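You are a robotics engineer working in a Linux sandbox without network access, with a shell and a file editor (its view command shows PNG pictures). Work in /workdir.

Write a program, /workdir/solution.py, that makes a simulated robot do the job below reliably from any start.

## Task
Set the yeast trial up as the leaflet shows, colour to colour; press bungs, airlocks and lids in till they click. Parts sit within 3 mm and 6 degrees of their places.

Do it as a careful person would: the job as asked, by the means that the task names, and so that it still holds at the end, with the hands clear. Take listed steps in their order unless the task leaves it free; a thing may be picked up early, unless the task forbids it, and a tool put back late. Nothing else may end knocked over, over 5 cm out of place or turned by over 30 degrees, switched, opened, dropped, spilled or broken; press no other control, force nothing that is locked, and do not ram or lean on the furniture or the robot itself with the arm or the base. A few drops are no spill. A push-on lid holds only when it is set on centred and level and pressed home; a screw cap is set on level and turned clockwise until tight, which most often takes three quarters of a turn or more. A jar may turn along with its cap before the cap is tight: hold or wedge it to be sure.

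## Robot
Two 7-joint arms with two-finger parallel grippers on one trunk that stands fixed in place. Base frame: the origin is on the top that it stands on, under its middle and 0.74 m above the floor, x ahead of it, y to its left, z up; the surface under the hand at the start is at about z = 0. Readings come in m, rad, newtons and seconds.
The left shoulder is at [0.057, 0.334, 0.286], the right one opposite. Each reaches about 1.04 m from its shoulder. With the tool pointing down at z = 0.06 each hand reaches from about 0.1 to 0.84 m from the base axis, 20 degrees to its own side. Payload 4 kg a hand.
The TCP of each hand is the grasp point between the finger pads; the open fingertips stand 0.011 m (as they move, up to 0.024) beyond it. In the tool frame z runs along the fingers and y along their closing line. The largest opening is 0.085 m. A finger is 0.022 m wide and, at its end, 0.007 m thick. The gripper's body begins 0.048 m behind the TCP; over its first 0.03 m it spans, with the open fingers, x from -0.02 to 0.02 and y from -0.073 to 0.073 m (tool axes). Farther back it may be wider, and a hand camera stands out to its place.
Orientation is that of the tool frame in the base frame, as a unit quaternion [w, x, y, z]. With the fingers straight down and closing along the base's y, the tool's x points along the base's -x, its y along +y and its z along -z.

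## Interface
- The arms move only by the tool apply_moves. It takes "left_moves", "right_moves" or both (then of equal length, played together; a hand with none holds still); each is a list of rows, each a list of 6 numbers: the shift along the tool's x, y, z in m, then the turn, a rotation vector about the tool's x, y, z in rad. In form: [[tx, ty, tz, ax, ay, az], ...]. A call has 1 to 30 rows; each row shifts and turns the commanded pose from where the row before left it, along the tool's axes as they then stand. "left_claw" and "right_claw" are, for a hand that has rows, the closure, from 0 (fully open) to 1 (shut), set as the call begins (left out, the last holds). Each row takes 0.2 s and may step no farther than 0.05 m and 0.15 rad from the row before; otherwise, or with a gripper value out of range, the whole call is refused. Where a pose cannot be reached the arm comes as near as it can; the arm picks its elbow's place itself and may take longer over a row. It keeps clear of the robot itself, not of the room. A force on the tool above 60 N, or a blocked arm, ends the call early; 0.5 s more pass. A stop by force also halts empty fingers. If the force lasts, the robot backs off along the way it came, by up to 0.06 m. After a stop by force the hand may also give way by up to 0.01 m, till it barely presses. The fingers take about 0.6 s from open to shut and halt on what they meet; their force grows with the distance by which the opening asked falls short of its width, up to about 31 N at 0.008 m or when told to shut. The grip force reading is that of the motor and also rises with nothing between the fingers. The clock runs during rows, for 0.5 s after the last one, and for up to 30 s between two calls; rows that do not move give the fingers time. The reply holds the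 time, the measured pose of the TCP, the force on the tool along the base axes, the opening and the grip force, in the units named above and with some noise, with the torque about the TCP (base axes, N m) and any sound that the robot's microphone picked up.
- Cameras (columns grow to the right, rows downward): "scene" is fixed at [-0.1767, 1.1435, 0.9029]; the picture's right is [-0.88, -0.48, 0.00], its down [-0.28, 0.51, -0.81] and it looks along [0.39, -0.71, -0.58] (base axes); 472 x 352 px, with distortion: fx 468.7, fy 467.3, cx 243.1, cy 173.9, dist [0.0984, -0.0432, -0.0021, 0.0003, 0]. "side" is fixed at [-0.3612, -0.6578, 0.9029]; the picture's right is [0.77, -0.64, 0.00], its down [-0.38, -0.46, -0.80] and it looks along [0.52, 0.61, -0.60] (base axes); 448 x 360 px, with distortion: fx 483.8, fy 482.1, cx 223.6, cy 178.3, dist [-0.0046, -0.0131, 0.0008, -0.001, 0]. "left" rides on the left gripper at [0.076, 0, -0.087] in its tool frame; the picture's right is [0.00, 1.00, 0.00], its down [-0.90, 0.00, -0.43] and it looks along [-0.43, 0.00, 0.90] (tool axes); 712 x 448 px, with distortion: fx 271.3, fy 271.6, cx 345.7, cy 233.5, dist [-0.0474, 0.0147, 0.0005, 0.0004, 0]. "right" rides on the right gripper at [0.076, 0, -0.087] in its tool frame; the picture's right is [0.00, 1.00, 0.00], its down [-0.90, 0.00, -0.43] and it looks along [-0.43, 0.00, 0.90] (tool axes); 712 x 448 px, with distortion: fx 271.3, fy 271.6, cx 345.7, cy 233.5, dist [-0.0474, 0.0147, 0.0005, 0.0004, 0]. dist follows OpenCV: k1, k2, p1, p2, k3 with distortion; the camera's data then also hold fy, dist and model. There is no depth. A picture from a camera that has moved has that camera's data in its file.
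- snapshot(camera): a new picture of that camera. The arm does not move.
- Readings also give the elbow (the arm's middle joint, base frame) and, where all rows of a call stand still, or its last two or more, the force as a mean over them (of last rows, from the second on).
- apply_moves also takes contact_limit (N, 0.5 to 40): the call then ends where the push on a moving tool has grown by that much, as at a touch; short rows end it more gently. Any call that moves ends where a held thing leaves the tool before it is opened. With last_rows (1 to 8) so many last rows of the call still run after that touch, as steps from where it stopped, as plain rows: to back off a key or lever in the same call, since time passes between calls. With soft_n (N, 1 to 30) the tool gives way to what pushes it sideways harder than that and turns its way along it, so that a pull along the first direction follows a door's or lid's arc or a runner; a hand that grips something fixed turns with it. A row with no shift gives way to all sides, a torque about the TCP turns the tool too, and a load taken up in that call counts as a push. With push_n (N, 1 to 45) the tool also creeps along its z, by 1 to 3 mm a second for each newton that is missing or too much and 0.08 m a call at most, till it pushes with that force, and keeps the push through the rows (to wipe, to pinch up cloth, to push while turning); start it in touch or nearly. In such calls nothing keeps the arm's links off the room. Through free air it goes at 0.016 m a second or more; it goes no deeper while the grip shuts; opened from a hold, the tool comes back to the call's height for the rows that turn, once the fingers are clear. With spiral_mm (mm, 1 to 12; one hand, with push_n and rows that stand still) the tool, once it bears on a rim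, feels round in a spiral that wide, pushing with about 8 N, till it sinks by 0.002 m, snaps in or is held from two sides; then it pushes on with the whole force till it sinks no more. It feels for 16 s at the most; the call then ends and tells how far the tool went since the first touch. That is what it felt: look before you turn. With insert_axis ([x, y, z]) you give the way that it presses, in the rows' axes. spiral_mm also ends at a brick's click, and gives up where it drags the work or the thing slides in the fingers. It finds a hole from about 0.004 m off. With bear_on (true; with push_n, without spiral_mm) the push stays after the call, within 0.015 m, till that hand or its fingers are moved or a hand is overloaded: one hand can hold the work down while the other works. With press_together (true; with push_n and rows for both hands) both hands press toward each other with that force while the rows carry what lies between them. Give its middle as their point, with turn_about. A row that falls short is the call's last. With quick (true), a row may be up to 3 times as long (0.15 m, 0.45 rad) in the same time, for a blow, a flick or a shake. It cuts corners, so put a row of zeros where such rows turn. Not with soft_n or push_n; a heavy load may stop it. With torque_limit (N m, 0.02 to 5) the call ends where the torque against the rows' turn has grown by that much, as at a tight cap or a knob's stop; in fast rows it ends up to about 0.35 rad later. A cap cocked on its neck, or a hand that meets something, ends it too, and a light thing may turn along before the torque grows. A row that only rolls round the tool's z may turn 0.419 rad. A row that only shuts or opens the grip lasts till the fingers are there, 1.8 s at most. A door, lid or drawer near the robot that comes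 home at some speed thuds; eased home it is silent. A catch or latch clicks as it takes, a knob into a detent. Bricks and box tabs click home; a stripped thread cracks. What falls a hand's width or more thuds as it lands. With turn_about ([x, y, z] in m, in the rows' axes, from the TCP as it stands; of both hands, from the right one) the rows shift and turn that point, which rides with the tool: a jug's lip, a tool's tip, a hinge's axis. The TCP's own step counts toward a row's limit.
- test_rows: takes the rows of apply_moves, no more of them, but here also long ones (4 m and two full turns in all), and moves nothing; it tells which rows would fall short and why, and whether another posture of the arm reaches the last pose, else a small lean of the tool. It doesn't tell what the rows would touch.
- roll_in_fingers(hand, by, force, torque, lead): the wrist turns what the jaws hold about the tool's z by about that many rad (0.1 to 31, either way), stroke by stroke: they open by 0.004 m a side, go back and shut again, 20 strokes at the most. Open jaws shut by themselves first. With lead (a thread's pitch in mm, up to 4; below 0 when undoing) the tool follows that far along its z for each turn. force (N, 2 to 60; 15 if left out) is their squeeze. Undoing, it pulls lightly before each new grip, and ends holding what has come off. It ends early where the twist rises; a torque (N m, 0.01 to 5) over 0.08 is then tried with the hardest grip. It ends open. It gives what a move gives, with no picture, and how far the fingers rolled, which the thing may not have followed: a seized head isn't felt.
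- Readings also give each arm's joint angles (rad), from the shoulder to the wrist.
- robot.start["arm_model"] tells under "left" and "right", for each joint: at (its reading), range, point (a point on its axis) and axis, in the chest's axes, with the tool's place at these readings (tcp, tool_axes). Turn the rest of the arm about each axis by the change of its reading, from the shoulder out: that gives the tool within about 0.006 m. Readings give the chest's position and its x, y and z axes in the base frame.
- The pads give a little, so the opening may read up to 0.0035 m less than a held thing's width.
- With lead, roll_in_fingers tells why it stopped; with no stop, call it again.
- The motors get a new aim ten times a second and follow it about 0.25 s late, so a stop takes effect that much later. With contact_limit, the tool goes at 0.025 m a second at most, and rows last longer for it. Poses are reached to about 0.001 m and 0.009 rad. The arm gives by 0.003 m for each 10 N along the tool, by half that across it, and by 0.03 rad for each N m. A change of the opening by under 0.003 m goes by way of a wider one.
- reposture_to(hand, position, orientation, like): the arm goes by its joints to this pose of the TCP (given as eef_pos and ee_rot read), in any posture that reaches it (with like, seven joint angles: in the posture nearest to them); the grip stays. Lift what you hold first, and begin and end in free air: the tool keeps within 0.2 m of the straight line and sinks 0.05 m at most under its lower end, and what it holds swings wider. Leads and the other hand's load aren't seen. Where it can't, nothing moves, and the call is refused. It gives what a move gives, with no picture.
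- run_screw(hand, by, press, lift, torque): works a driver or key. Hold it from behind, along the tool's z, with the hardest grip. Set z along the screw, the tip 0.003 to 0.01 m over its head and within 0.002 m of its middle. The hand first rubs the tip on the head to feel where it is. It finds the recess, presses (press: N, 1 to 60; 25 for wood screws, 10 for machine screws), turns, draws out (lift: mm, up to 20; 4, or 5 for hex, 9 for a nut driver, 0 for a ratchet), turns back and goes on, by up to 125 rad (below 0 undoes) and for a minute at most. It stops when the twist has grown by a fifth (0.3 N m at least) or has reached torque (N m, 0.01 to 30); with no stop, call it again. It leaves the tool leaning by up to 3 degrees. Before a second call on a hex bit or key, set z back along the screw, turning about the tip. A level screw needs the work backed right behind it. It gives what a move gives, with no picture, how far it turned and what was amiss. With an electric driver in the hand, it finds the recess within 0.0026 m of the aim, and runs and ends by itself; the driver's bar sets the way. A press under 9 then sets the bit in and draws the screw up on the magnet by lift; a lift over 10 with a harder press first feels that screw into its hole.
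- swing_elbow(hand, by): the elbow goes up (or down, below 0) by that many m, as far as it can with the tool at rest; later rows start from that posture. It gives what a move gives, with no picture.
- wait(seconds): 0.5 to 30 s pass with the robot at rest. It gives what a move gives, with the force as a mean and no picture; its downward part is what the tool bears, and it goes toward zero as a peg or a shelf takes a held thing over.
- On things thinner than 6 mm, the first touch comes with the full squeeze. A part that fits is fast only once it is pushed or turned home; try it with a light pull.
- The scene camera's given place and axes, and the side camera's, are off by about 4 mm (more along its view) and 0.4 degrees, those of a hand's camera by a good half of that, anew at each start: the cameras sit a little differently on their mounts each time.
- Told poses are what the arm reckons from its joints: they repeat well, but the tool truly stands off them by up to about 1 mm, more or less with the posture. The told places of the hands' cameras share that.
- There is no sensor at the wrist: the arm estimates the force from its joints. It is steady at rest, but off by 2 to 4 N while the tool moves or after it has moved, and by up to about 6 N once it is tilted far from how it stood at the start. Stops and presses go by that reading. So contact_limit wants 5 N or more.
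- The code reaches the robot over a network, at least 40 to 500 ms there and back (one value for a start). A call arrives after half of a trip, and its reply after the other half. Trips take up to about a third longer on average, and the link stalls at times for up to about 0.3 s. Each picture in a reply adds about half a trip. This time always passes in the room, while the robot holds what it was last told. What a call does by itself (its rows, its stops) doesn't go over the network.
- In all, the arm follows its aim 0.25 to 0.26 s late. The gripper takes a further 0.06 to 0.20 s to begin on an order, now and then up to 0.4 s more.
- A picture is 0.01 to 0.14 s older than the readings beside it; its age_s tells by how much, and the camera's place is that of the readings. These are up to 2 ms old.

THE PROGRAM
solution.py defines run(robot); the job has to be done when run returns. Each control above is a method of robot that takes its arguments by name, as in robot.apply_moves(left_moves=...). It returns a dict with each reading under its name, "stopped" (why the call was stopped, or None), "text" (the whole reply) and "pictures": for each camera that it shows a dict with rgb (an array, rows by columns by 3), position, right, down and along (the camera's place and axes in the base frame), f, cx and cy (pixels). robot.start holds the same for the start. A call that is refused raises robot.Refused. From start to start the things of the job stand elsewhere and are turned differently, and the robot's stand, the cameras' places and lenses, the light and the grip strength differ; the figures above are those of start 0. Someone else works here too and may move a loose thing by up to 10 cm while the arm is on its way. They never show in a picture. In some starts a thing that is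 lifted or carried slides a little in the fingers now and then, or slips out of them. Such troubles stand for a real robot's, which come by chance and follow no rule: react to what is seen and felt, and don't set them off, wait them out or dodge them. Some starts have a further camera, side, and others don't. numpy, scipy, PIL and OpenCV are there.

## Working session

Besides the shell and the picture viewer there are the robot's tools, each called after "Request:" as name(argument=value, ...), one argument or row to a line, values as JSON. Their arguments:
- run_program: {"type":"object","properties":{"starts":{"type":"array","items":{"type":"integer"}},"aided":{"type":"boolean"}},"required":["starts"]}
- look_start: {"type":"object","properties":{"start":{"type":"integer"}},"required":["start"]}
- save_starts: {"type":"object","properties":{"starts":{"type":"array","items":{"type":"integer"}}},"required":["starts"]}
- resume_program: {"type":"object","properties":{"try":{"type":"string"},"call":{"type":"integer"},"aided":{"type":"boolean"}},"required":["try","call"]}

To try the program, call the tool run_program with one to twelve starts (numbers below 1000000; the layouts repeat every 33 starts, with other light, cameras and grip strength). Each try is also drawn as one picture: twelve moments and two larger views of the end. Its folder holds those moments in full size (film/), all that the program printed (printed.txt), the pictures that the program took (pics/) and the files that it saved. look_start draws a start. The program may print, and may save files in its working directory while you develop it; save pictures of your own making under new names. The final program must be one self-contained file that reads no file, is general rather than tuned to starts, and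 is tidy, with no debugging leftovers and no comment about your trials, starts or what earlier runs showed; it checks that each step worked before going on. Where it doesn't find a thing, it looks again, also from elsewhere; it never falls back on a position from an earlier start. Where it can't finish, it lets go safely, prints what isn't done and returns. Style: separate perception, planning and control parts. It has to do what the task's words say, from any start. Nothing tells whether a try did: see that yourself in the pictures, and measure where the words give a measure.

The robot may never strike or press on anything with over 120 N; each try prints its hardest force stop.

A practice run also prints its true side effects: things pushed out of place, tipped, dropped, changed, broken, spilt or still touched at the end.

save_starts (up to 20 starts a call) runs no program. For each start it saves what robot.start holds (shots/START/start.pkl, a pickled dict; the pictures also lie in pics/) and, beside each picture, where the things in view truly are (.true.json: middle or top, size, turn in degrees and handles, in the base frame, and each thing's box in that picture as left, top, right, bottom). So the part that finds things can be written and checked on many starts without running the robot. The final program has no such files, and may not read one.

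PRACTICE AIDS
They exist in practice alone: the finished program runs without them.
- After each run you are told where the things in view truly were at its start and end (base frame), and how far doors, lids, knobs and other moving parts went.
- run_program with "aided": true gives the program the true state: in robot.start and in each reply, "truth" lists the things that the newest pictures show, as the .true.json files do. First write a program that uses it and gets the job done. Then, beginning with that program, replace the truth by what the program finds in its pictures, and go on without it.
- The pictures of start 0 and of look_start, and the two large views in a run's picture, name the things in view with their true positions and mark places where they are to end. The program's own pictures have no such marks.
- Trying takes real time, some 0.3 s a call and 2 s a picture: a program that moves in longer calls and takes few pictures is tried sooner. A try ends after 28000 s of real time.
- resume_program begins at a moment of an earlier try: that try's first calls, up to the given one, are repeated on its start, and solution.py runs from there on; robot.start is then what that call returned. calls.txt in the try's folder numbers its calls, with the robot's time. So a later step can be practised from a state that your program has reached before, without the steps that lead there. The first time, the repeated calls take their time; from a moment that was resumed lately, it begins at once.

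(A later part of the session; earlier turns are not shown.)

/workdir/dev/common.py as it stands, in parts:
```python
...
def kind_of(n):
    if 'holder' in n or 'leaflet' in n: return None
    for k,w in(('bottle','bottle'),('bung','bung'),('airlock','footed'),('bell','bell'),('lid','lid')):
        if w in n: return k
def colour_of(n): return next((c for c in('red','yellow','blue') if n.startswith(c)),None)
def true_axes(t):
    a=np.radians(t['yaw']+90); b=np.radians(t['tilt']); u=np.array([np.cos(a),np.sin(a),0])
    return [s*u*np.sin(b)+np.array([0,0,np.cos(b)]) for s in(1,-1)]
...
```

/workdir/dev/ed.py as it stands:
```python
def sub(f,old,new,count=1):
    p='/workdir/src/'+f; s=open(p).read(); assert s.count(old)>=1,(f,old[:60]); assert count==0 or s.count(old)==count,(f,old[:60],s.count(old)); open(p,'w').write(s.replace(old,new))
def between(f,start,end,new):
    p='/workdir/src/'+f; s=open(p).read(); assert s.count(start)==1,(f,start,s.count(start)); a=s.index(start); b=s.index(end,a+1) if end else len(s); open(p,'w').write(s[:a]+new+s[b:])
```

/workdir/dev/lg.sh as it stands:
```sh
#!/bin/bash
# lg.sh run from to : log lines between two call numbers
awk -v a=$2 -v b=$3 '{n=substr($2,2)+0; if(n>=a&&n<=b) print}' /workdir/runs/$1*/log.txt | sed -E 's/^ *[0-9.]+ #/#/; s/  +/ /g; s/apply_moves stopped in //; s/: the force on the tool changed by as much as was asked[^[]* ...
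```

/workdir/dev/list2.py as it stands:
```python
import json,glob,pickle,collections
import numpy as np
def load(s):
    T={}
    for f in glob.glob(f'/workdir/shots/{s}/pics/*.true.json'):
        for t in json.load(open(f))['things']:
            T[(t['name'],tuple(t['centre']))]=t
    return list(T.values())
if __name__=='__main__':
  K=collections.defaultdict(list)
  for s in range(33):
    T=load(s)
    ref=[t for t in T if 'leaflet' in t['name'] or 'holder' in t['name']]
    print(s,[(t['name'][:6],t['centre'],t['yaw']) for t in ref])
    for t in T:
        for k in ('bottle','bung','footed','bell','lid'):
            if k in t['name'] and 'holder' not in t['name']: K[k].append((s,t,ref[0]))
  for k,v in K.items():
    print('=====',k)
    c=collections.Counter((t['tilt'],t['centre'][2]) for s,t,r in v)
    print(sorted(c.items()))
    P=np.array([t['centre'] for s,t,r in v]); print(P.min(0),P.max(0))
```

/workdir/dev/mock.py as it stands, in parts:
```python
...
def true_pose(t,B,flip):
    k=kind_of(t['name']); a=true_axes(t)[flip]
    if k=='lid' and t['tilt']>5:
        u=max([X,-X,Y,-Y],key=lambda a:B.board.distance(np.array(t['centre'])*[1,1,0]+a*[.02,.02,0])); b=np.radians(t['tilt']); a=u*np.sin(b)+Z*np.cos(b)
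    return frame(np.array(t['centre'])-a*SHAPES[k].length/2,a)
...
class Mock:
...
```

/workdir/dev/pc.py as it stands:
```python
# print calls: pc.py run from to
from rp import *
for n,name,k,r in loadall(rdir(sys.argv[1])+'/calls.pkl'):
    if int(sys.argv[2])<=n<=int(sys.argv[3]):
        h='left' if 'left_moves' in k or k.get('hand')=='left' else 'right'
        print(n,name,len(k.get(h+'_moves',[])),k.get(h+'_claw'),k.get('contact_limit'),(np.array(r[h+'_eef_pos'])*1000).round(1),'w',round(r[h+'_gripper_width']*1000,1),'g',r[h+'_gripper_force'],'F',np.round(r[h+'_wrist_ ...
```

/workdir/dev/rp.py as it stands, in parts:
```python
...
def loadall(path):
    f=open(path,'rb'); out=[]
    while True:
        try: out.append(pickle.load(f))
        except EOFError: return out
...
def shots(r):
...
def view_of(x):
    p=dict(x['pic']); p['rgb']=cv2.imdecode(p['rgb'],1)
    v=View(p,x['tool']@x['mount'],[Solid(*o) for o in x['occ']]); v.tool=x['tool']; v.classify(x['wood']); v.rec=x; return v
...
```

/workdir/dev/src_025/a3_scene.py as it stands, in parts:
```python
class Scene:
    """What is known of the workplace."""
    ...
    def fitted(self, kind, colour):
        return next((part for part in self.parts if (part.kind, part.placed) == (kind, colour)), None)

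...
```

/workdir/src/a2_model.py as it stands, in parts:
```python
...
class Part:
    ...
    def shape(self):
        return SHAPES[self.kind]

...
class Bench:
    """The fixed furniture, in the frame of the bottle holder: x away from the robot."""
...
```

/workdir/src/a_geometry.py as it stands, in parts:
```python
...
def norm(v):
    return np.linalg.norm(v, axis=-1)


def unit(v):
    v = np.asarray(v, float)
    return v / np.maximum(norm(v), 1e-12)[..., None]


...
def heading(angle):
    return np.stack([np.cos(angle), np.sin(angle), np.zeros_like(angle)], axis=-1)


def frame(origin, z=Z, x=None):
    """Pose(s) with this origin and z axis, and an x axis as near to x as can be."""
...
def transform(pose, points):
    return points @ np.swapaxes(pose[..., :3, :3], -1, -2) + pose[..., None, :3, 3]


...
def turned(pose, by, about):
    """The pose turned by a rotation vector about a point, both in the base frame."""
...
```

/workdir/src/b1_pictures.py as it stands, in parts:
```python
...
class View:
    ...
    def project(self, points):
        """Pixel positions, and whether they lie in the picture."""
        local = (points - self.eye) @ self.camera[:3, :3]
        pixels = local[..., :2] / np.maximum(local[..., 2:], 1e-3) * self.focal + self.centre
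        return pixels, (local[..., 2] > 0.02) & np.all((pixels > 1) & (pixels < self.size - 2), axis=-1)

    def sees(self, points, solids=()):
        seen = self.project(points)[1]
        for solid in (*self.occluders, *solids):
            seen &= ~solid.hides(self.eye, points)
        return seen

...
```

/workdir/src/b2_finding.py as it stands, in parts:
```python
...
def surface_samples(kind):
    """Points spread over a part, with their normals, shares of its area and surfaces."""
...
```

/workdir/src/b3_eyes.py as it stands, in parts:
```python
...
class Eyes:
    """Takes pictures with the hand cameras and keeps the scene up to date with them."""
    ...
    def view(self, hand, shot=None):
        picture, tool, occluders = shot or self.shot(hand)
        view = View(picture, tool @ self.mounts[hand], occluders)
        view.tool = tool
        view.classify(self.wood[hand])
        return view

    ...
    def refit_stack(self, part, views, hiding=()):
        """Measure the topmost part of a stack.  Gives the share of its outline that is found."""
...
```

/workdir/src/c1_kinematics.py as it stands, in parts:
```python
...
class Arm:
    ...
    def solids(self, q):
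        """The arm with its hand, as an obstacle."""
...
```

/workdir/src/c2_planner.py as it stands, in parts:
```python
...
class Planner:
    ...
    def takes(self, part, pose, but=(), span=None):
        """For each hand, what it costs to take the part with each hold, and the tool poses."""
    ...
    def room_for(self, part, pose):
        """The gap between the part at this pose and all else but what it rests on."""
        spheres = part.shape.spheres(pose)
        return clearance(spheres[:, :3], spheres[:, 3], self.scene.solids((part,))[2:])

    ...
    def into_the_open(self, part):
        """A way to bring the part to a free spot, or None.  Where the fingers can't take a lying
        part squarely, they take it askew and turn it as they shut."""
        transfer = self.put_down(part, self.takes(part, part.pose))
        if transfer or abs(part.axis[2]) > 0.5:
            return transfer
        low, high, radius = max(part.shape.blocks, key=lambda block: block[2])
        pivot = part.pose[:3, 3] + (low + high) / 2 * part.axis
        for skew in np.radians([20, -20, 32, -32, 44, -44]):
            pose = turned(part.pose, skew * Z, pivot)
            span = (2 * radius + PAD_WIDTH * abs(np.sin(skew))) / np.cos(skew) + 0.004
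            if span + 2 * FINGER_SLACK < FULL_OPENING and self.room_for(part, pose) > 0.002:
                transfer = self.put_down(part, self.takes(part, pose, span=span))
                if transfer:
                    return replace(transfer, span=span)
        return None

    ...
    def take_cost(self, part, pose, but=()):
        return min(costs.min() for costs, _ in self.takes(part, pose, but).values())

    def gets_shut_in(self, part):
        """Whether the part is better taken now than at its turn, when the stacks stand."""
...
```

```bash
cd /workdir; for d in runs/025_*; do echo "$d: $(tail -3 $d/printed.txt | tr '\n' '|' | cut -c1-520)"; done
```

```text
runs/025_start33: The trial is set up.|wall1392 cpu58 ['again y-bung True', 'the part lies otherwise than was planned for@472', 'blocked lid']|
runs/025_start35: The trial is set up.|wall1387 cpu52 ['a part has been moved@160', 'again y-bung False', 'again y-airlock False', 'the hand was stopped@473', 'again y-bung True', 'again r-bung True']|
runs/025_start37: Giving up: the lid for the red bottle won't go in.|Not done: red lid, blue lid|wall1524 cpu54 ['again y-bung True', 'again y-bung True', 'the part lies otherwise than was planned for@477']|
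runs/025_start38: The trial is set up.|wall1327 cpu50 ['blocked bell', 'blocked bell', 'again r-bung True', 'a part has been moved@359', 'again r-bung True', 'again b-bung True']|
runs/025_start40: Giving up: the bung for the yellow bottle won't go in.|Not done: red bung, yellow bung, blue bung, red airlock, yellow airlock, blue airlock, red bell, yellow bell, blue bell, red lid, yellow lid, blue lid|wall544 cpu22 ["the part doesn't show between the fingers@114"]|
runs/025_start41: Giving up: the airlock for the blue bottle isn't to be found.|Not done: blue airlock, red bell, yellow bell, blue bell, red lid, yellow lid, blue lid|wall1385 cpu46 ['blocked bung', 'blocked bung', 'blocked bung', 'blocked bung', 'again y-bung True']|
runs/025_start44: The trial is set up.|wall1479 cpu56 ['again r-bung True']|
runs/025_start46: The trial is set up.|wall1396 cpu58 ['again y-bung True', 'again r-bung True', 'again b-bung True']|
runs/025_start53: CAPPED|wall1711 cpu64 ['a part has been moved@169', 'a part has been moved@359', 'blocked lid', 'blocked lid', 'blocked lid', 'blocked lid', 'blocked lid', 'the hand was stopped@509', 'again r-bung True']|
runs/025_start54: CAPPED|wall1987 cpu51 ['the fingers met something@94', 'blocked airlock', 'blocked airlock']|
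runs/025_start55: The trial is set up.|wall1280 cpu53 ['again y-bung True', 'again r-bung True']|
runs/025_start64: CAPPED|wall1316 cpu48 ['blocked bell', 'blocked bell', 'blocked bell', 'blocked bell', 'blocked bell', 'blocked bell', "the bell won't go in@420", 'blocked bell', 'blocked bell']|
```

```bash
cd /workdir; cat dev/pl.py; cat t44.py 2>/dev/null || cat dev/t44.py; python3 dev/pl.py 9; ls shots/9 shots/9/pics
```

```text
# print a layout
import sys
from list2 import load
for a in sys.argv[1:]:
    print(a)
    for t in load(int(a)%33): print('  ',t['name'][:28],[round(x*1000) for x in t['centre']],t['tilt'],t['yaw'])
# take costs now / with finished stacks, for all hard parts
from mock import *
for n in map(int,sys.argv[1:]):
    m=Mock(n); B=m.true.bench; j=Job(m); sc=j.scene; sc.bench=B; out=[]
    sc.parts=[Part(kind_of(t['name']),colour_of(t['name']),true_pose(t,B,0)) for t in load(n%33) if kind_of(t['name'])]
    for p in sc.parts:
        if p.kind=='bottle' or not (B.holder.distance(p.middle)<.09 or p.middle[0]<.15 or p.middle[0]>B.pose[0,3]+.08): continue
        earlier=[o for o in sc.parts if STEPS.index(o.kind)<=STEPS.index(p.kind)]
        sc.ghosts=sc.finished_stacks(); later=j.planner.take_cost(p,p.pose,earlier); sc.ghosts=[]
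        if later>1.5:
            now=j.planner.take_cost(p,p.pose); r=((p.middle-B.pose[:3,3])*1000).round().astype(int)
            out.append(f"{nm(p)}{r.tolist()} t{np.degrees(np.arccos(p.axis[2])):.0f} a{np.degrees(np.arctan2(p.axis[1],p.axis[0])):.0f} {now:.1f}/{later:.1f}")
    print(n,'; '.join(out),flush=True)
9
   red-labelled trial bottle [192, 129, 80] 0 -120.0
   airlock bell [256, -22, 30] 0 139.0
   yellow-labelled trial bottle [547, 402, 28] 90 92.0
   airlock bell [434, -297, 30] 0 38.0
   blue-labelled trial bottle [225, 223, 80] 0 -102.0
   airlock bell [357, -202, 30] 0 46.0
   red bung [365, 295, 27] 0 149.0
   red-footed airlock [138, -137, 28] 90 -34.0
   red airlock lid [141, -425, 19] 0 58.0
   yellow bung [226, -69, 27] 0 -60.0
   yellow-footed airlock [436, -9, 28] 90 164.0
   yellow airlock lid [446, -144, 19] 0 114.0
   blue bung [397, 195, 27] 0 41.0
   blue-footed airlock [344, -260, 28] 90 -89.0
   blue airlock lid [443, -412, 19] 0 81.0
   yeast trial leaflet [596, -24, 233] 0 -91.0
shots/9:
pics
start.pkl

shots/9/pics:
000_left.json
000_left.png
000_left.true.json
000_right.json
000_right.png
000_right.true.json
000_scene.json
000_scene.png
000_scene.true.json
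000_side.json
000_side.png
000_side.true.json
```

```bash
cd /workdir; export OPENBLAS_NUM_THREADS=1; cat > dev/t50.py <<'EOF'
from mock import *
n=int(sys.argv[1]); m=Mock(n); B=m.true.bench; j=Job(m); sc=j.scene; sc.bench=B
sc.parts=[Part(kind_of(t['name']),colour_of(t['name']),true_pose(t,B,int(sys.argv[2]))) for t in load(n%33) if kind_of(t['name'])]
print(B.pose[:3,3])
p=[q for q in sc.parts if q.kind=='airlock' and q.colour=='yellow'][0]
print(p.pose[:3,3],p.top,p.axis)
sc.parts=[q for q in sc.parts if not(q.kind=='lid' and q.colour=='yellow')]
pl=j.planner
print('shut in',pl.gets_shut_in(p),pl.take_cost(p,p.pose))
low, high, radius = max(p.shape.blocks, key=lambda block: block[2])
pivot = p.pose[:3, 3] + (low + high) / 2 * p.axis
for skew in np.radians([20, -20, 32, -32, 44, -44]):
    pose = turned(p.pose, skew * Z, pivot)
    span = (2 * radius + PAD_WIDTH * abs(np.sin(skew))) / np.cos(skew) + 0.004
    print(np.degrees(skew),span,pl.room_for(p,pose),[c.min() for c,_ in pl.takes(p,pose,span=span).values()])
t=pl.into_the_open(p); print(t and (t.cost,t.span))
EOF
cd dev; python3 t50.py 9 0; python3 t50.py 9 1; cd ..; python3 - <<'EOF'
import cv2
im=cv2.imread('/workdir/shots/9/pics/000_right.png'); cv2.imwrite('/workdir/dev/a.png',cv2.resize(im,None,fx=1.5,fy=1.5,interpolation=cv2.INTER_CUBIC))
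EOF
```

```text
[ 0.35 -0.02  0.  ]
[0.4481 0.0333 0.028 ] [ 0.4239 -0.0513  0.028 ] [-0.2756 -0.9613  0.    ]
shut in True inf
20.0 0.04606103387308563 0.018190298443117467 [np.float64(inf), np.float64(inf)]
-20.0 0.04606103387308563 0.005407173591550893 [np.float64(inf), np.float64(inf)]
32.0 0.05548083464959229 0.01249176920903887 [np.float64(inf), np.float64(inf)]
-32.0 0.05548083464959229 0.0029068888176681934 [np.float64(inf), np.float64(inf)]
44.0 0.06973038795828936 0.005752490464846036 [np.float64(inf), np.float64(inf)]
-44.0 0.06973038795828936 0.0018651208810451098 [np.float64(1.2944625512207253), np.float64(1.9312502205851663)]
None
[ 0.35 -0.02  0.  ]
[ 0.4239 -0.0513  0.028 ] [0.4481 0.0333 0.028 ] [0.2756 0.9613 0.    ]
shut in True 1.9567296055101442
20.0 0.04606103387308563 0.02563250705017643 [np.float64(inf), np.float64(inf)]
-20.0 0.04606103387308563 0.006687384319212439 [np.float64(inf), np.float64(inf)]
32.0 0.05548083464959229 0.01993397781609789 [np.float64(inf), np.float64(inf)]
-32.0 0.05548083464959229 -0.0016862455868561083 [np.float64(inf), np.float64(inf)]
44.0 0.06973038795828936 0.015275060152816974 [np.float64(inf), np.float64(inf)]
-44.0 0.06973038795828936 -0.008075356414075766 [np.float64(1.6924317904581003), np.float64(1.7464782472921758)]
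(np.float64(2.1366518593433113), np.float64(0.0074))
```

View /workdir/dev/a.png

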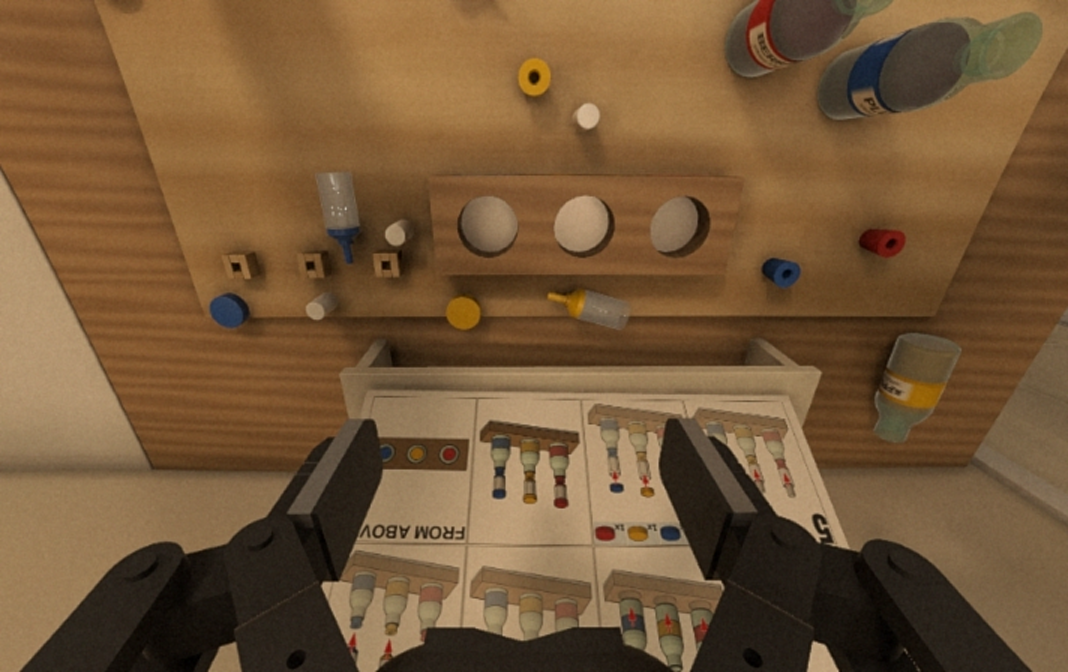

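```bash
cd /workdir; export OPENBLAS_NUM_THREADS=1; python3 - <<'EOF'
import sys; sys.path.insert(0,'/workdir/dev')
from ed import *
sub('c2_planner.py','self.room_for(part, pose) > 0.002:','self.room_for(part, pose) > 0:')
EOF
cat dev/rp.py; cat dev/v2.py; cat dev/t22.py; ls runs | tr '\n' ' '
```

```text
from common import *
exec(source())
def loadall(path):
    f=open(path,'rb'); out=[]
    while True:
        try: out.append(pickle.load(f))
        except EOFError: return out
def rdir(r): return glob.glob(f'/workdir/runs/{r}*')[0]
def shots(r):
    R=loadall(rdir(r)+'/shots.pkl'); M={}
    for x in R:
        if x['mount'] is not None: M[x['hand']]=x['mount'],x['wood']
    for h in HANDS:
        if h not in M:
            X_=[x for x in R if x['hand']==h]; P=[dict(x['pic'],rgb=cv2.imdecode(x['pic']['rgb'],1)) for x in X_]; m=find_mount(P)[0]
            M[h]=m,wood_chroma([View(p,x['tool']@m,[Solid(*o) for o in x['occ']]) for p,x in zip(P,X_)])
    for x in R:
        if x['hand'] in M: x['mount'],x['wood']=M[x['hand']]
    return R
def view_of(x):
    p=dict(x['pic']); p['rgb']=cv2.imdecode(p['rgb'],1)
    v=View(p,x['tool']@x['mount'],[Solid(*o) for o in x['occ']]); v.tool=x['tool']; v.classify(x['wood']); v.rec=x; return v
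def survey_of(r):
    R=shots(r); k=next((i for i,x in enumerate(R) if x['parts']),len(R)); return [view_of(x) for x in R[:min(k,12)]],R
def truths(recs):
    T=[]
    for x in recs:
        for t in x['truth'] or []:
            if kind_of(t['name']) and not any(u['name']==t['name'] and norm(np.array(u['centre'])-t['centre'])<0.01 for u in T): T.append(t)
    return T
def crop(v,pt,half=40,z=4,img=None):
    px=v.project(np.array(pt)[None])[0][0]; M=np.array([[z,0,half*z-px[0]*z],[0,z,half*z-px[1]*z]])
    return cv2.warpAffine(np.ascontiguousarray(v.rgb[...,::-1] if img is None else img),M,(2*half*z,2*half*z),flags=cv2.INTER_CUBIC),M
def draw(im,M,v,kind,colour,pose,col=(0,255,0),solids=()):
    p=part_outline(kind,colour,solids)(pose,v)[0]
    for q in v.project(p)[0]: cv2.circle(im,tuple(np.round(M@np.append(q,1)).astype(int)),1,col,-1)
def lookimg(v):
    L=v.looks.astype(int); return np.clip(np.dstack([L[...,2]+L[...,3]*.6,L[...,1]+L[...,3]*.6,L[...,0]+L[...,1]+L[...,3]*.6]),0,255).astype(np.uint8)
# crops of all views that see a point: v2.py run x y z nmin nmax
from rp import *
R=shots(sys.argv[1]); pt=np.array([float(a) for a in sys.argv[2:5]])/1000; a,b=int(sys.argv[5]),int(sys.argv[6]); out=[]
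H=int(os.environ.get('H',45)); ZM=int(os.environ.get('ZM',3)); C=int(os.environ.get('C',5)); N=int(os.environ.get('N',5))
V=[view_of(x) for x in R if a<=x['n']<=b]
V=sorted([v for v in V if v.sees(pt[None])[0]],key=lambda v:norm(v.eye-pt))[:N]
top=[];bot=[]
for v in V:
    im,M=crop(v,pt,H,ZM); cv2.putText(im,str(v.rec['n']),(5,20),0,.7,(0,255,0),2); top.append(im); bot.append(crop(v,pt,H,ZM,lookimg(v))[0])
rows=[]
for i in range(0,len(top),C):
    for L in (top,bot) if not os.environ.get('NOL') else (top,):
        r=L[i:i+C]; rows.append(np.hstack(r+[r[0]*0]*(min(C,len(top))-len(r))))
cv2.imwrite('/workdir/dev/'+os.environ.get('O','a')+'.png',np.vstack(rows))
from rp import *
import rp
def check(r,verbose=0):
    V,R=survey_of(r); T=truths([v.rec for v in V]); t0=time.process_time()
    sc=Scene(); sc.bench=find_bench(V); E=Eyes(None,None,sc); E.discover(V)
    out=[]; used=[]
    for p in sc.parts:
        c=[t for t in T if kind_of(t['name'])==p.kind and (p.kind=='bell' or colour_of(t['name'])==p.colour)]
        t=min(c,key=lambda t:norm(p.middle-t['centre'])) if c else None
        e=norm(p.middle-t['centre'])*1000 if t else 999
        tilt=np.degrees(np.arccos(np.clip(p.axis[2],-1,1))); dt=abs(min(tilt,180-tilt)-min(t['tilt'],180-t['tilt'])) if t else 0
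        ax=min(np.degrees(min(angle_between(p.axis,a),angle_between(-p.axis,a) if p.kind in('bell','bung') else 9)) for a in true_axes(t)) if t and t['tilt']>60 else 0
        if e>2.2 or dt>5 or ax>5 or p.support<0.46 or p.score<0.55 or verbose: out.append(f'{(p.colour or "-")[0]}-{p.kind} e{e:.1f} tilt{tilt:.0f}/{t and t["tilt"]} ax{ax:.0f} m{p.score:.2f} s{p.support:.2f}')
    print(r,len(V),f'cpu{time.process_time()-t0:.0f}',out,[(k,sc.missing(k)) for k in STEPS if sc.missing(k)],flush=True)
    return V,sc,T
if __name__=='__main__':
    for r in sys.argv[1:]: check(r)
003_start0 004_start0 005_start6 006_start6 007_start6 008_start6 009_start6 010_start0 010_start1 010_start2 010_start3 011_start12 011_start19 011_start20 011_start21 011_start24 011_start4 011_start5 011_start9 012_start1 012_start6 013_start1 014_start1 014_start6 015_start1 015_start6 016_start1 017_start1 018_start1 019_start1 020_start1 021_start1 022_start1 023_start1 024_start1 025_start33 025_start35 025_start37 025_start38 025_start40 025_start41 025_start44 025_start46 025_start53 025_start54 025_start55 025_start64 
```

```bash
cd /workdir/dev; export OPENBLAS_NUM_THREADS=1; (python3 t22.py 025_start33 025_start35 025_start37 025_start38 025_start40 025_start41 > /tmp/m1.txt 2>&1 & python3 t22.py 025_start44 025_start46 025_start53 025_start54 025_start55 025_start64 > /tmp/m2.txt 2>&1; wait; cat /tmp/m1.txt /tmp/m2.txt); python3 pl.py 20 21 28 31 | grep -E "^[0-9]|bell"
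```

```text
025_start33 12 cpu7 ['r-lid e2.6 tilt27/26 ax0 m0.80 s0.72'] []
025_start35 12 cpu5 [] []
025_start37 12 cpu8 ['--bell e97.5 tilt90/0 ax0 m0.57 s0.51'] [('bottle', ['red']), ('airlock', ['red'])]
025_start38 12 cpu7 ['r-airlock e1.1 tilt0/0 ax0 m0.47 s0.55', 'y-bung e1.1 tilt84/84 ax18 m0.95 s0.76'] []
025_start40 12 cpu7 ['y-airlock e0.3 tilt0/0 ax0 m0.51 s0.57'] []
025_start41 12 cpu6 ['y-bottle e1.0 tilt0/0 ax0 m0.50 s0.71'] [('airlock', ['blue']), ('bell', [None, None])]
025_start44 12 cpu6 ['y-bottle e0.7 tilt0/0 ax0 m0.51 s0.67'] []
025_start46 12 cpu5 [] []
025_start53 12 cpu7 [] []
025_start54 12 cpu5 [] [('bell', [None]), ('lid', ['yellow', 'blue'])]
025_start55 12 cpu6 ['b-bottle e0.8 tilt0/0 ax0 m0.54 s0.56'] []
025_start64 12 cpu6 [] []
20
   red-labelled trial bottle [485, 454, 80] 0 178.0
   airlock bell [528, -215, 10] 89 -85.0
   yellow-labelled trial bottle [345, 607, 80] 0 54.0
   airlock bell [297, -63, 30] 0 -13.0
   blue-labelled trial bottle [440, 380, 80] 0 -90.0
   airlock bell [304, -278, 18] 0 -133.0
21
   red-labelled trial bottle [192, 342, 80] 0 46.0
   airlock bell [162, 66, 30] 0 -4.0
   yellow-labelled trial bottle [379, 605, 28] 90 2.0
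   airlock bell [268, -240, 30] 0 41.0
   blue-labelled trial bottle [283, 490, 80] 0 47.0
   airlock bell [382, -378, 10] 89 0.0
28
   red-labelled trial bottle [169, 186, 80] 0 66.0
   airlock bell [99, -65, 10] 89 -84.0
   yellow-labelled trial bottle [373, 498, 80] 0 -147.0
   airlock bell [181, -19, 30] 0 -72.0
   blue-labelled trial bottle [437, 353, 80] 0 127.0
   airlock bell [193, -375, 10] 89 -177.0
31
   red-labelled trial bottle [535, 401, 68] 0 10.0
   airlock bell [178, -67, 30] 0 -152.0
   yellow-labelled trial bottle [397, 431, 80] 0 -121.0
   airlock bell [151, 56, 10] 89 90.0
   blue-labelled trial bottle [439, 334, 80] 0 -172.0
   airlock bell [320, -363, 18] 0 81.0
```

```bash
cd /workdir/dev; export OPENBLAS_NUM_THREADS=1; cat > t51.py <<'EOF'
# bell end shade statistics
from rp import *
def shade(view,pose):
    L,R=SHAPES['bell'].length,SHAPES['bell'].radius
    middle=pose[:3,3]+pose[:3,2]*L/2; sight=unit(view.eye-middle); c=sight@pose[:3,2]
    loc=frame(middle,pose[:3,2]*np.sign(c),sight)
    disc=transform(loc,np.vstack([r*heading(np.arange(8)*np.pi/4) for r in(0.002,0.0045)])+L/2*Z)
    around=transform(frame(middle*[1,1,0]+.005*Z),0.03*heading(np.arange(16)*np.pi/8))
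    side=transform(loc,np.vstack([R*heading(np.array([-.5,0,.5]))+h*Z for h in(-.012,-.006,0,.006,.012)]))
    if not view.sees(disc).all(): return None
    def val(p):
        p=p[view.sees(p)]
        if not len(p): return np.nan
        x,y=np.round(view.project(p)[0]).astype(int).T; return np.median(view.rgb[y,x].mean(axis=1))
    return c,norm(view.eye-middle),val(disc),val(side),val(around)
for r in sys.argv[1:]:
    R=shots(r); last=None
    for x in R:
        for t in x['truth'] or []:
            if kind_of(t['name'])!='bell' or t['centre'][2]>.04: continue
            if any(l[0]=='bell' for l in x['load']): continue
            if t['tilt']<60 and x['n']%7: continue
            a=true_axes(t)[0]; pose=frame(np.array(t['centre'])-a*.018,a); 
            eye=(x['tool']@x['mount'])[:3,3]
            if norm(eye-t['centre'])>(.45 if t['tilt']>60 else .22): continue
            s=shade(view_of(x),pose)
            if s and abs(s[0])>.25: print(r[-2:],x['n'],t['tilt'],'cos%.2f d%.2f disc%.0f side%.0f wood%.0f'%s,' r%.2f w%.2f'%(s[2]/s[3],s[2]/s[4]))
EOF
python3 t51.py 025_start53 025_start54 025_start64 011_start20 011_start21 | head -70
```

```text
53 206 89 cos-0.60 d0.22 disc20 side107 wood59  r0.18 w0.33
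53 208 89 cos-0.67 d0.16 disc18 side82 wood45  r0.22 w0.39
53 213 89 cos-0.54 d0.18 disc23 side97 wood56  r0.24 w0.41
53 273 89 cos-0.45 d0.33 disc15 side86 wood52  r0.17 w0.28
53 280 89 cos-0.45 d0.32 disc19 side96 wood60  r0.20 w0.32
53 349 89 cos-0.40 d0.21 disc20 side113 wood56  r0.17 w0.35
53 351 89 cos-0.29 d0.16 disc12 side96 wood50  r0.12 w0.23
53 366 180 cos-0.94 d0.38 disc50 side95 wood124  r0.52 w0.40
53 368 180 cos-0.99 d0.36 disc82 side131 wood114  r0.63 w0.72
53 370 180 cos-0.95 d0.35 disc49 side84 wood105  r0.59 w0.47
53 375 180 cos-0.84 d0.22 disc31 side74 wood70  r0.42 w0.44
53 377 180 cos-0.78 d0.17 disc24 side74 wood72  r0.33 w0.34
54 81 89 cos0.28 d0.44 disc105 side150 wood76  r0.70 w1.38
54 154 89 cos0.28 d0.44 disc93 side145 wood73  r0.64 w1.27
54 432 89 cos0.28 d0.44 disc76 side147 wood74  r0.52 w1.03
54 497 89 cos0.28 d0.44 disc102 side139 wood72  r0.73 w1.42
54 562 89 cos0.28 d0.44 disc93 side157 wood81  r0.59 w1.16
54 627 89 cos0.28 d0.44 disc69 side139 wood71  r0.50 w0.97
54 691 89 cos0.28 d0.44 disc73 side150 wood77  r0.49 w0.94
54 755 89 cos0.28 d0.43 disc93 side156 wood77  r0.60 w1.21
64 65 89 cos-0.63 d0.42 disc37 side225 wood121  r0.16 w0.31
64 75 89 cos-0.68 d0.43 disc38 side233 wood148  r0.16 w0.26
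64 88 89 cos-0.62 d0.43 disc39 side229 wood135  r0.17 w0.29
64 100 89 cos-0.68 d0.45 disc31 side206 wood125  r0.15 w0.25
64 138 89 cos-0.65 d0.43 disc28 side212 wood148  r0.13 w0.19
64 140 89 cos-0.61 d0.42 disc32 side214 wood125  r0.15 w0.26
64 153 89 cos-0.62 d0.45 disc32 side214 wood124  r0.15 w0.26
64 165 89 cos-0.68 d0.45 disc31 side218 wood123  r0.14 w0.25
64 167 89 cos-0.60 d0.44 disc38 side218 wood133  r0.18 w0.29
64 169 89 cos-0.70 d0.44 disc29 side236 wood132  r0.12 w0.22
64 196 89 cos-0.73 d0.43 disc22 side197 wood114  r0.11 w0.19
64 198 89 cos-0.66 d0.42 disc28 side211 wood116  r0.13 w0.24
64 200 89 cos-0.75 d0.42 disc18 side195 wood112  r0.10 w0.17
64 309 89 cos-0.60 d0.22 disc18 side192 wood107  r0.09 w0.16
64 311 89 cos-0.67 d0.16 disc16 side182 wood101  r0.09 w0.15
64 323 89 cos-0.60 d0.20 disc24 side166 wood110  r0.14 w0.22Traceback (most recent call last):
  File "/workdir/dev/t51.py", line 17, in <module>
    R=shots(r); last=None
  File "/workdir/dev/rp.py", line 10, in shots
    R=loadall(rdir(r)+'/shots.pkl'); M={}
  File "/workdir/dev/rp.py", line 4, in loadall
    f=open(path,'rb'); out=[]
FileNotFoundError: [Errno 2] No such file or directory: '/workdir/runs/011_start20/shots.pkl'
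```

```bash
cd /workdir/dev; export OPENBLAS_NUM_THREADS=1; sed -i "s/            if t\['tilt'\]<60 and x\['n'\]%7: continue/            if t['tilt']>60: continue/; s/else .22)/else .3)/" t51.py; python3 t51.py 025_start33 025_start35 025_start37 025_start38 025_start44 025_start46 025_start53 025_start54 025_start55 025_start64 > /tmp/b.txt; wc -l /tmp/b.txt; sort -t w -k3 -n /tmp/b.txt | head -8;  sort -t r -k2 -n /tmp/b.txt | head -5; sort -t w -k3 -n /tmp/b.txt | tail -2
```

```text
172 /tmp/b.txt
38 134 0 cos0.41 d0.29 disc76 side75 wood148  r1.01 w0.51
38 282 0 cos0.90 d0.18 disc119 side104 wood120  r1.15 w0.99
38 261 0 cos0.66 d0.30 disc77 side76 wood75  r1.01 w1.03
35 342 0 cos0.90 d0.17 disc107 side95 wood98  r1.13 w1.09
33 354 0 cos0.78 d0.17 disc144 side124 wood120  r1.16 w1.20
64 328 0 cos0.90 d0.17 disc146 side130 wood120  r1.13 w1.22
44 337 0 cos0.90 d0.18 disc122 side92 wood98  r1.33 w1.25
33 352 0 cos0.83 d0.22 disc166 side139 wood130  r1.19 w1.29
38 372 0 cos0.90 d0.17 disc128 side130 wood98  r0.99 w1.31
38 134 0 cos0.41 d0.29 disc76 side75 wood148  r1.01 w0.51
38 261 0 cos0.66 d0.30 disc77 side76 wood75  r1.01 w1.03
35 174 0 cos0.99 d0.13 disc140 side136 wood88  r1.03 w1.59
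38 61 0 cos1.00 d0.25 disc164 side148 wood87  r1.10 w1.88
38 42 0 cos0.96 d0.29 disc187 side92 wood64  r2.04 w2.93
38 46 0 cos0.96 d0.28 disc179 side89 wood60  r2.01 w2.97
```

```bash
cd /workdir/dev; export OPENBLAS_NUM_THREADS=1; python3 - <<'EOF'
from rp import *
import re
for r in sorted(glob.glob('/workdir/runs/02[345]_*')):
    try: ns={c[0] for c in loadall(r+'/calls.pkl')}
    except Exception as e: continue
    L=[l for l in open(r+'/log.txt') if 'heard' in l]
    print(r[-11:],len(L),[l.strip() for l in L if int(re.search(r'#(\d+)',l)[1]) not in ns],[l.split()[1]+l.split('heard:')[1].strip() for l in L if 'thud' in l or ',' in l])
EOF
./lg.sh 025_start40 95 125; python3 pc.py 025_start40 104 116
```

```text
/023_start1 6 [] []
/024_start1 4 [] ['#422snap, pop']
025_start33 10 [] ['#424snap, pop']
025_start35 12 [] ['#417snap, pop']
025_start37 10 [] ['#457snap, pop']
025_start38 15 [] ['#345thud', '#498snap, pop']
025_start40 0 [] []
025_start41 7 [] []
025_start44 10 [] ['#470snap, pop']
025_start46 12 [] ['#440snap, pop', '#478snap, pop', '#521snap, pop']
025_start53 9 [] []
025_start54 4 [] []
025_start55 12 [] ['#370thud', '#426snap, pop', '#464snap, pop']
025_start64 6 [] []
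#98 steady [-0,0.1,1.2]
#101 insert b-bottle True off [0.3,-0.3,-1.2] F [0,-1,2]
#104 stack b-bottle 1 s0.61 top [401.3,88.6,155.2] err[-0.2,1.3,-0.3] tilt1/0
#104 == y-bung left FIT yellow c2.7 phi75 h36 lean17 w27 [529.9,477.3,12] cpu18
#107 refit y-bung True err[-1.1,-0.1,0] tilt84/84
#109 refit y-bung True err[-0.7,-0.3,0] tilt84/84
#112 grip 26.4
#114 hand y-bung s0.18
#114 SETBACK the part doesn't show between the fingers []
#115 STOPPED row 1 (left hand): the held thing left the tool; the commanded pose is now the [549.6,481.9,92.3] F [-0,-1,-1] q [-0.22,0.88,0.36,1.29,-0
#122 discover 3 ['y-bung err[-1.5,-0.5,-0] tilt180/180 m0.88 s0.66'] MISSING []
#123 reposture left True
105 apply_moves 30 0.577764705882353 None [464.7 504.6 238.3] w 36.5 g 0.0 F [ 0. -2.  0.]  []
106 apply_moves 5 0.577764705882353 None [563.5 504.3 117. ] w 36.5 g 0.0 F [ 1.  1. -2.]  []
108 apply_moves 3 None None [554.9 489.6  64.7] w 36.5 g 0.0 F [ 2. -0. -0.]  []
110 apply_moves 3 None 10 [551.3 484.2  42.5] w 36.5 g 0.2 F [ 0. -0. -0.]  []
111 apply_moves 3 None 10 [549.  481.4  31.4] w 36.5 g 0.0 F [ 1. -1. -1.]  []
112 apply_moves 1 1.0 None [549.  481.7  31.8] w 26.4 g 32.5 F [ 1. -1. -1.]  []
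113 apply_moves 4 None None [549.3 481.6  91.7] w 26.0 g 0.1 F [ 1.  0. -2.]  []
115 apply_moves 21 None None [549.6 481.9  92.3] w 0.0 g 24.7 F [-0. -1. -1.] stopped in row 1 (left hand): the held thing left  []
116 apply_moves 1 0.4117647058823529 None [549.2 481.8  91.4] w 50.0 g 0.0 F [ 1.  0. -2.]  []
```

```bash
cd /workdir/dev; export OPENBLAS_NUM_THREADS=1; ./lg.sh 025_start38 310 347; echo; ./lg.sh 025_start55 348 372; python3 pc.py 025_start55 360 372
```

```text
#311 grip 20.0
#313 hand --bell s0.44 d [1.1,-0,-1.4] 1.4deg err[-0.6,-0.7,1.6] tilt1/1
#316 hand --bell s0.54 d [9.5,0,7.2] 14.8deg err[-0.8,-5.4,6] tilt15/2
#318 hand --bell s0.64 d [0.9,0,1] 2.9deg err[-1.7,-6.3,6] tilt18/2
#318 stack r-airlock 2 s0.30 top [401.5,222,237.1] err[1.6,1,0.1] tilt0/0
#320 hand --bell s0.64 d [0.2,-0,0.2] 0.4deg err[-1.5,-7.4,3.2] tilt0/20
#320 stack r-airlock 3 s0.29 top [401.5,216.9,237.1] err[1.7,-4.7,0.1] tilt1/0
#325 steady [-0.2,0.1,-0.6]
#326 heard: pop
#327 STOPPED row 6 (left hand) touch [405.3,228.9,272.9] F [-1,1,3] q [-0.4,0.36,-0.22,1.8,-0.56,1.36,2.23]
#327 insert --bell False off [0.4,-0.8,10] F [-1,1,3]
#329 hand --bell s0.62 d [-0.1,-0.1,2.1] -2.6deg err[-3.2,-12.8,0] tilt3/34
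#329 stack r-airlock 1 s0.10 top [401.5,216.9,237.1] err[1.7,-4.7,-0.9] tilt1/0
#331 hand --bell s0.64 d [1.1,0,-1.9] 3.1deg err[-3.4,-11.4,2.8] tilt3/31
#331 stack r-airlock 2 s0.13 top [401.5,216.9,237.1] err[1.7,-4.7,-0.9] tilt1/0
#333 steady [0,0.1,-0.3]
#335 STOPPED row 6 (left hand) touch [404.6,229.4,273] F [-1,2,3] q [-0.4,0.36,-0.23,1.79,-0.55,1.37,2.22]
#335 insert --bell False off [-0.4,-0.8,10.5] F [-1,2,3]
#337 hand --bell s0.70 d [1.3,-0,0.8] 1.1deg err[-3.6,-13.5,1.2] tilt1/40
#337 stack r-airlock 1 s0.14 top [401.5,216.9,237.1] err[1.7,-4.7,-0.9] tilt1/0
#339 hand --bell s0.68 d [-1.1,-0,2] -2.6deg err[-4.1,-14.9,-1.8] tilt2/41
#339 stack r-airlock 2 s0.08 top [401.5,216.9,237.1] err[1.7,-4.7,-0.9] tilt1/0
#342 steady [-0.1,0.3,-0.1]
#344 insert --bell True off [0.4,0.6,1.4] F [-1,2,7]
#345 heard: thud
#347 stack --bell 1 s0.39 top [406.4,221.9,222] err[5.4,90.9,-0] tilt0/0

#348 insert --bell True off [-0.1,0.7,-0] F [1,1,1]
#351 stack --bell 1 s0.30 top [397.2,28.4,222] err[0.2,0.4,0] tilt0/0
#351 == --bell right FIT red c0.0 phi0 h50 lean0 w20 [379.4,-311.1,30] cpu42
#353 refit --bell True err[-0,0.1,-0] tilt0/0
#355 refit --bell True err[0.2,0.2,0] tilt0/0
#358 grip 19.8
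#360 hand --bell s0.38 d [-19.3,-0,-7.1] -14.7deg err[-14.6,-0,6.6] tilt15/1
#362 hand --bell s0.48 d [-6.8,-0,-9.8] -11.6deg err[-10.8,-17.5,9.5] tilt12/15
#364 hand --bell s0.61 d [0.1,-0,0.1] 0.1deg err[-10.5,-18.5,10] tilt12/15
#364 stack r-airlock 2 s0.36 top [400.8,123,237.2] err[0.2,0.2,0.2] tilt1/0
#366 hand --bell s0.50 d [1.5,-0,0.7] 1.2deg err[-10.7,-18.1,4.8] tilt1/26
#366 stack r-airlock 3 s0.30 top [400.8,123.1,237.2] err[-0.2,0.3,0.2] tilt0/0
#367 steady [-0.1,0.1,0.2]
#369 insert --bell True off [0.7,1.3,1.5] F [0,-1,2]
#370 heard: thud
#372 stack --bell 1 s0.08 top [400.8,123.1,222] err[3.8,95.1,0] tilt0/0
#372 == --bell right FIT blue c0.0 phi0 h50 lean0 w20 [476.9,-394.5,30] cpu46
361 apply_moves 17 None None [404.8 129.9 319.2] w 19.8 g 43.7 F [ 1. -1.  0.]  []
363 apply_moves 2 None None [379.1  85.8 333.7] w 19.8 g 43.5 F [-0. -1. -0.]  []
365 apply_moves 3 None None [404.9 130.2 296.7] w 19.8 g 44.4 F [ 0. -0.  1.]  []
367 apply_moves 3 None None [404.6 129.8 283.1] w 19.8 g 43.8 F [-0. -1.  1.]  []
368 apply_moves 5 None None [404.9 129.9 274.2] w 19.8 g 44.3 F [ 1. -0.  1.]  []
369 apply_moves 6 None 9 [405.4 131.  258.4] w 19.8 g 43.7 F [ 0. -1.  2.]  []
370 apply_moves 1 0.4729411764705882 None [405.3 129.8 257.5] w 44.5 g 0.1 F [ 0. -0.  0.]  ['heard: thud']
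371 apply_moves 4 None None [389.  102.2 325.2] w 44.5 g 0.1 F [ 1. -2.  0.]  []
```

```bash
cd /workdir/dev; export OPENBLAS_NUM_THREADS=1; cat > t52.py <<'EOF'
# post-fit evidence: present part vs the next (absent) part
from rp import *
import collections,re
S=collections.defaultdict(list)
def colour_share(view,part,solids):
    pts,nr,ar,sf=surface_samples(part.kind)
    keep=np.isin(sf,('tint','label'))&(pts[:,2]>part.shape.depth*(part.kind!='lid'))
    P=transform(part.pose,pts[keep]); w=np.maximum(dot(nr[keep]@part.pose[:3,:3].T,unit(view.eye-P)),0)*ar[keep]*view.sees(P,solids)
    x,y=np.round(view.project(P[w>0])[0]).astype(int).T
    return (view.looks[y,x,COLOURS.index(part.colour)]/255@w[w>0])/(w.sum()+1e-9), w.sum()
for r in sys.argv[1:]:
    R=shots(r); prev=None
    for i,x in enumerate(R):
        cur={(k,pl) for k,c,p,pl in x['parts'] if pl}
        if prev is not None and cur-prev:
            (k,pl),=cur-prev; v=view_of(x); sc=Scene(); sc.bench=Bench(x['bench']); sc.parts=[Part(*p) for p in x['parts']]; E=Eyes(None,None,sc)
            p=sc.fitted(k,pl); others=[s for o in sc.parts if o.placed and o.placed!=pl for s in o.solids()]
            S[k,'+s'].append(E.refit_stack(p,[v]))
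            if k!='bell': S[k,'+c'].append(colour_share(v,p,others)[0]); S[k,'+area'].append(colour_share(v,p,others)[1])
            if k!='lid':
                nk=STEPS[STEPS.index(k)+1]; q=Part(nk,None if nk=='bell' else pl,frame(p.top*[1,1,0]+(Bench.HOLE_FLOOR+SHAPES[nk].seat)*Z),pl); sc.parts.append(q)
                S[nk,'-s'].append(E.refit_stack(q,[v]))
                if nk!='bell': S[nk,'-c'].append(colour_share(v,q,others)[0])
        prev=cur
for k in sorted(S,key=lambda k:(STEPS.index(k[0]),k[1][1],k[1][0])): print(k,len(S[k]),np.sort(S[k]).round(2)[[0,1,2,len(S[k])//2,-3,-2,-1]])
EOF
python3 t52.py 025_start33 025_start35 025_start37 025_start38 025_start41 025_start44 025_start46 025_start53 025_start54 025_start55 025_start64
```

```text
('bottle', '+area') 33 [0.01 0.01 0.01 0.01 0.05 0.05 0.06]
('bottle', '+c') 33 [0.   0.   0.   0.2  0.66 0.69 0.82]
('bottle', '+s') 33 [0.51 0.52 0.53 0.6  0.66 0.66 0.67]
('bung', '+area') 33 [0.11 0.16 0.17 0.17 0.18 0.18 0.18]
('bung', '+c') 33 [0.91 0.92 0.93 0.99 1.   1.   1.  ]
('bung', '-c') 33 [0.   0.   0.   0.   0.2  0.21 0.21]
('bung', '+s') 33 [0.65 0.67 0.67 0.74 0.83 0.84 0.97]
('bung', '-s') 33 [0.   0.   0.   0.17 0.23 0.23 0.26]
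('airlock', '+area') 30 [0.02 0.02 0.02 0.03 0.05 0.06 0.06]
('airlock', '+c') 30 [0.78 0.78 0.8  0.94 1.   1.   1.  ]
('airlock', '-c') 33 [0.05 0.29 0.63 0.82 0.93 0.94 0.97]
('airlock', '+s') 30 [0.32 0.33 0.35 0.41 0.5  0.53 0.56]
('airlock', '-s') 33 [0.03 0.03 0.05 0.1  0.15 0.15 0.16]
('bell', '+s') 25 [0.09 0.1  0.15 0.36 0.48 0.51 0.53]
('bell', '-s') 30 [0.07 0.07 0.07 0.15 0.22 0.22 0.23]
('lid', '+area') 20 [0.29 0.29 0.3  0.3  0.3  0.3  0.3 ]
('lid', '+c') 20 [0.89 0.9  0.91 0.97 0.99 0.99 1.  ]
('lid', '-c') 25 [0.   0.   0.   0.   0.   0.14 0.27]
('lid', '+s') 20 [0.72 0.73 0.75 0.82 0.85 0.85 0.87]
('lid', '-s') 25 [0.06 0.06 0.07 0.1  0.13 0.13 0.14]
```

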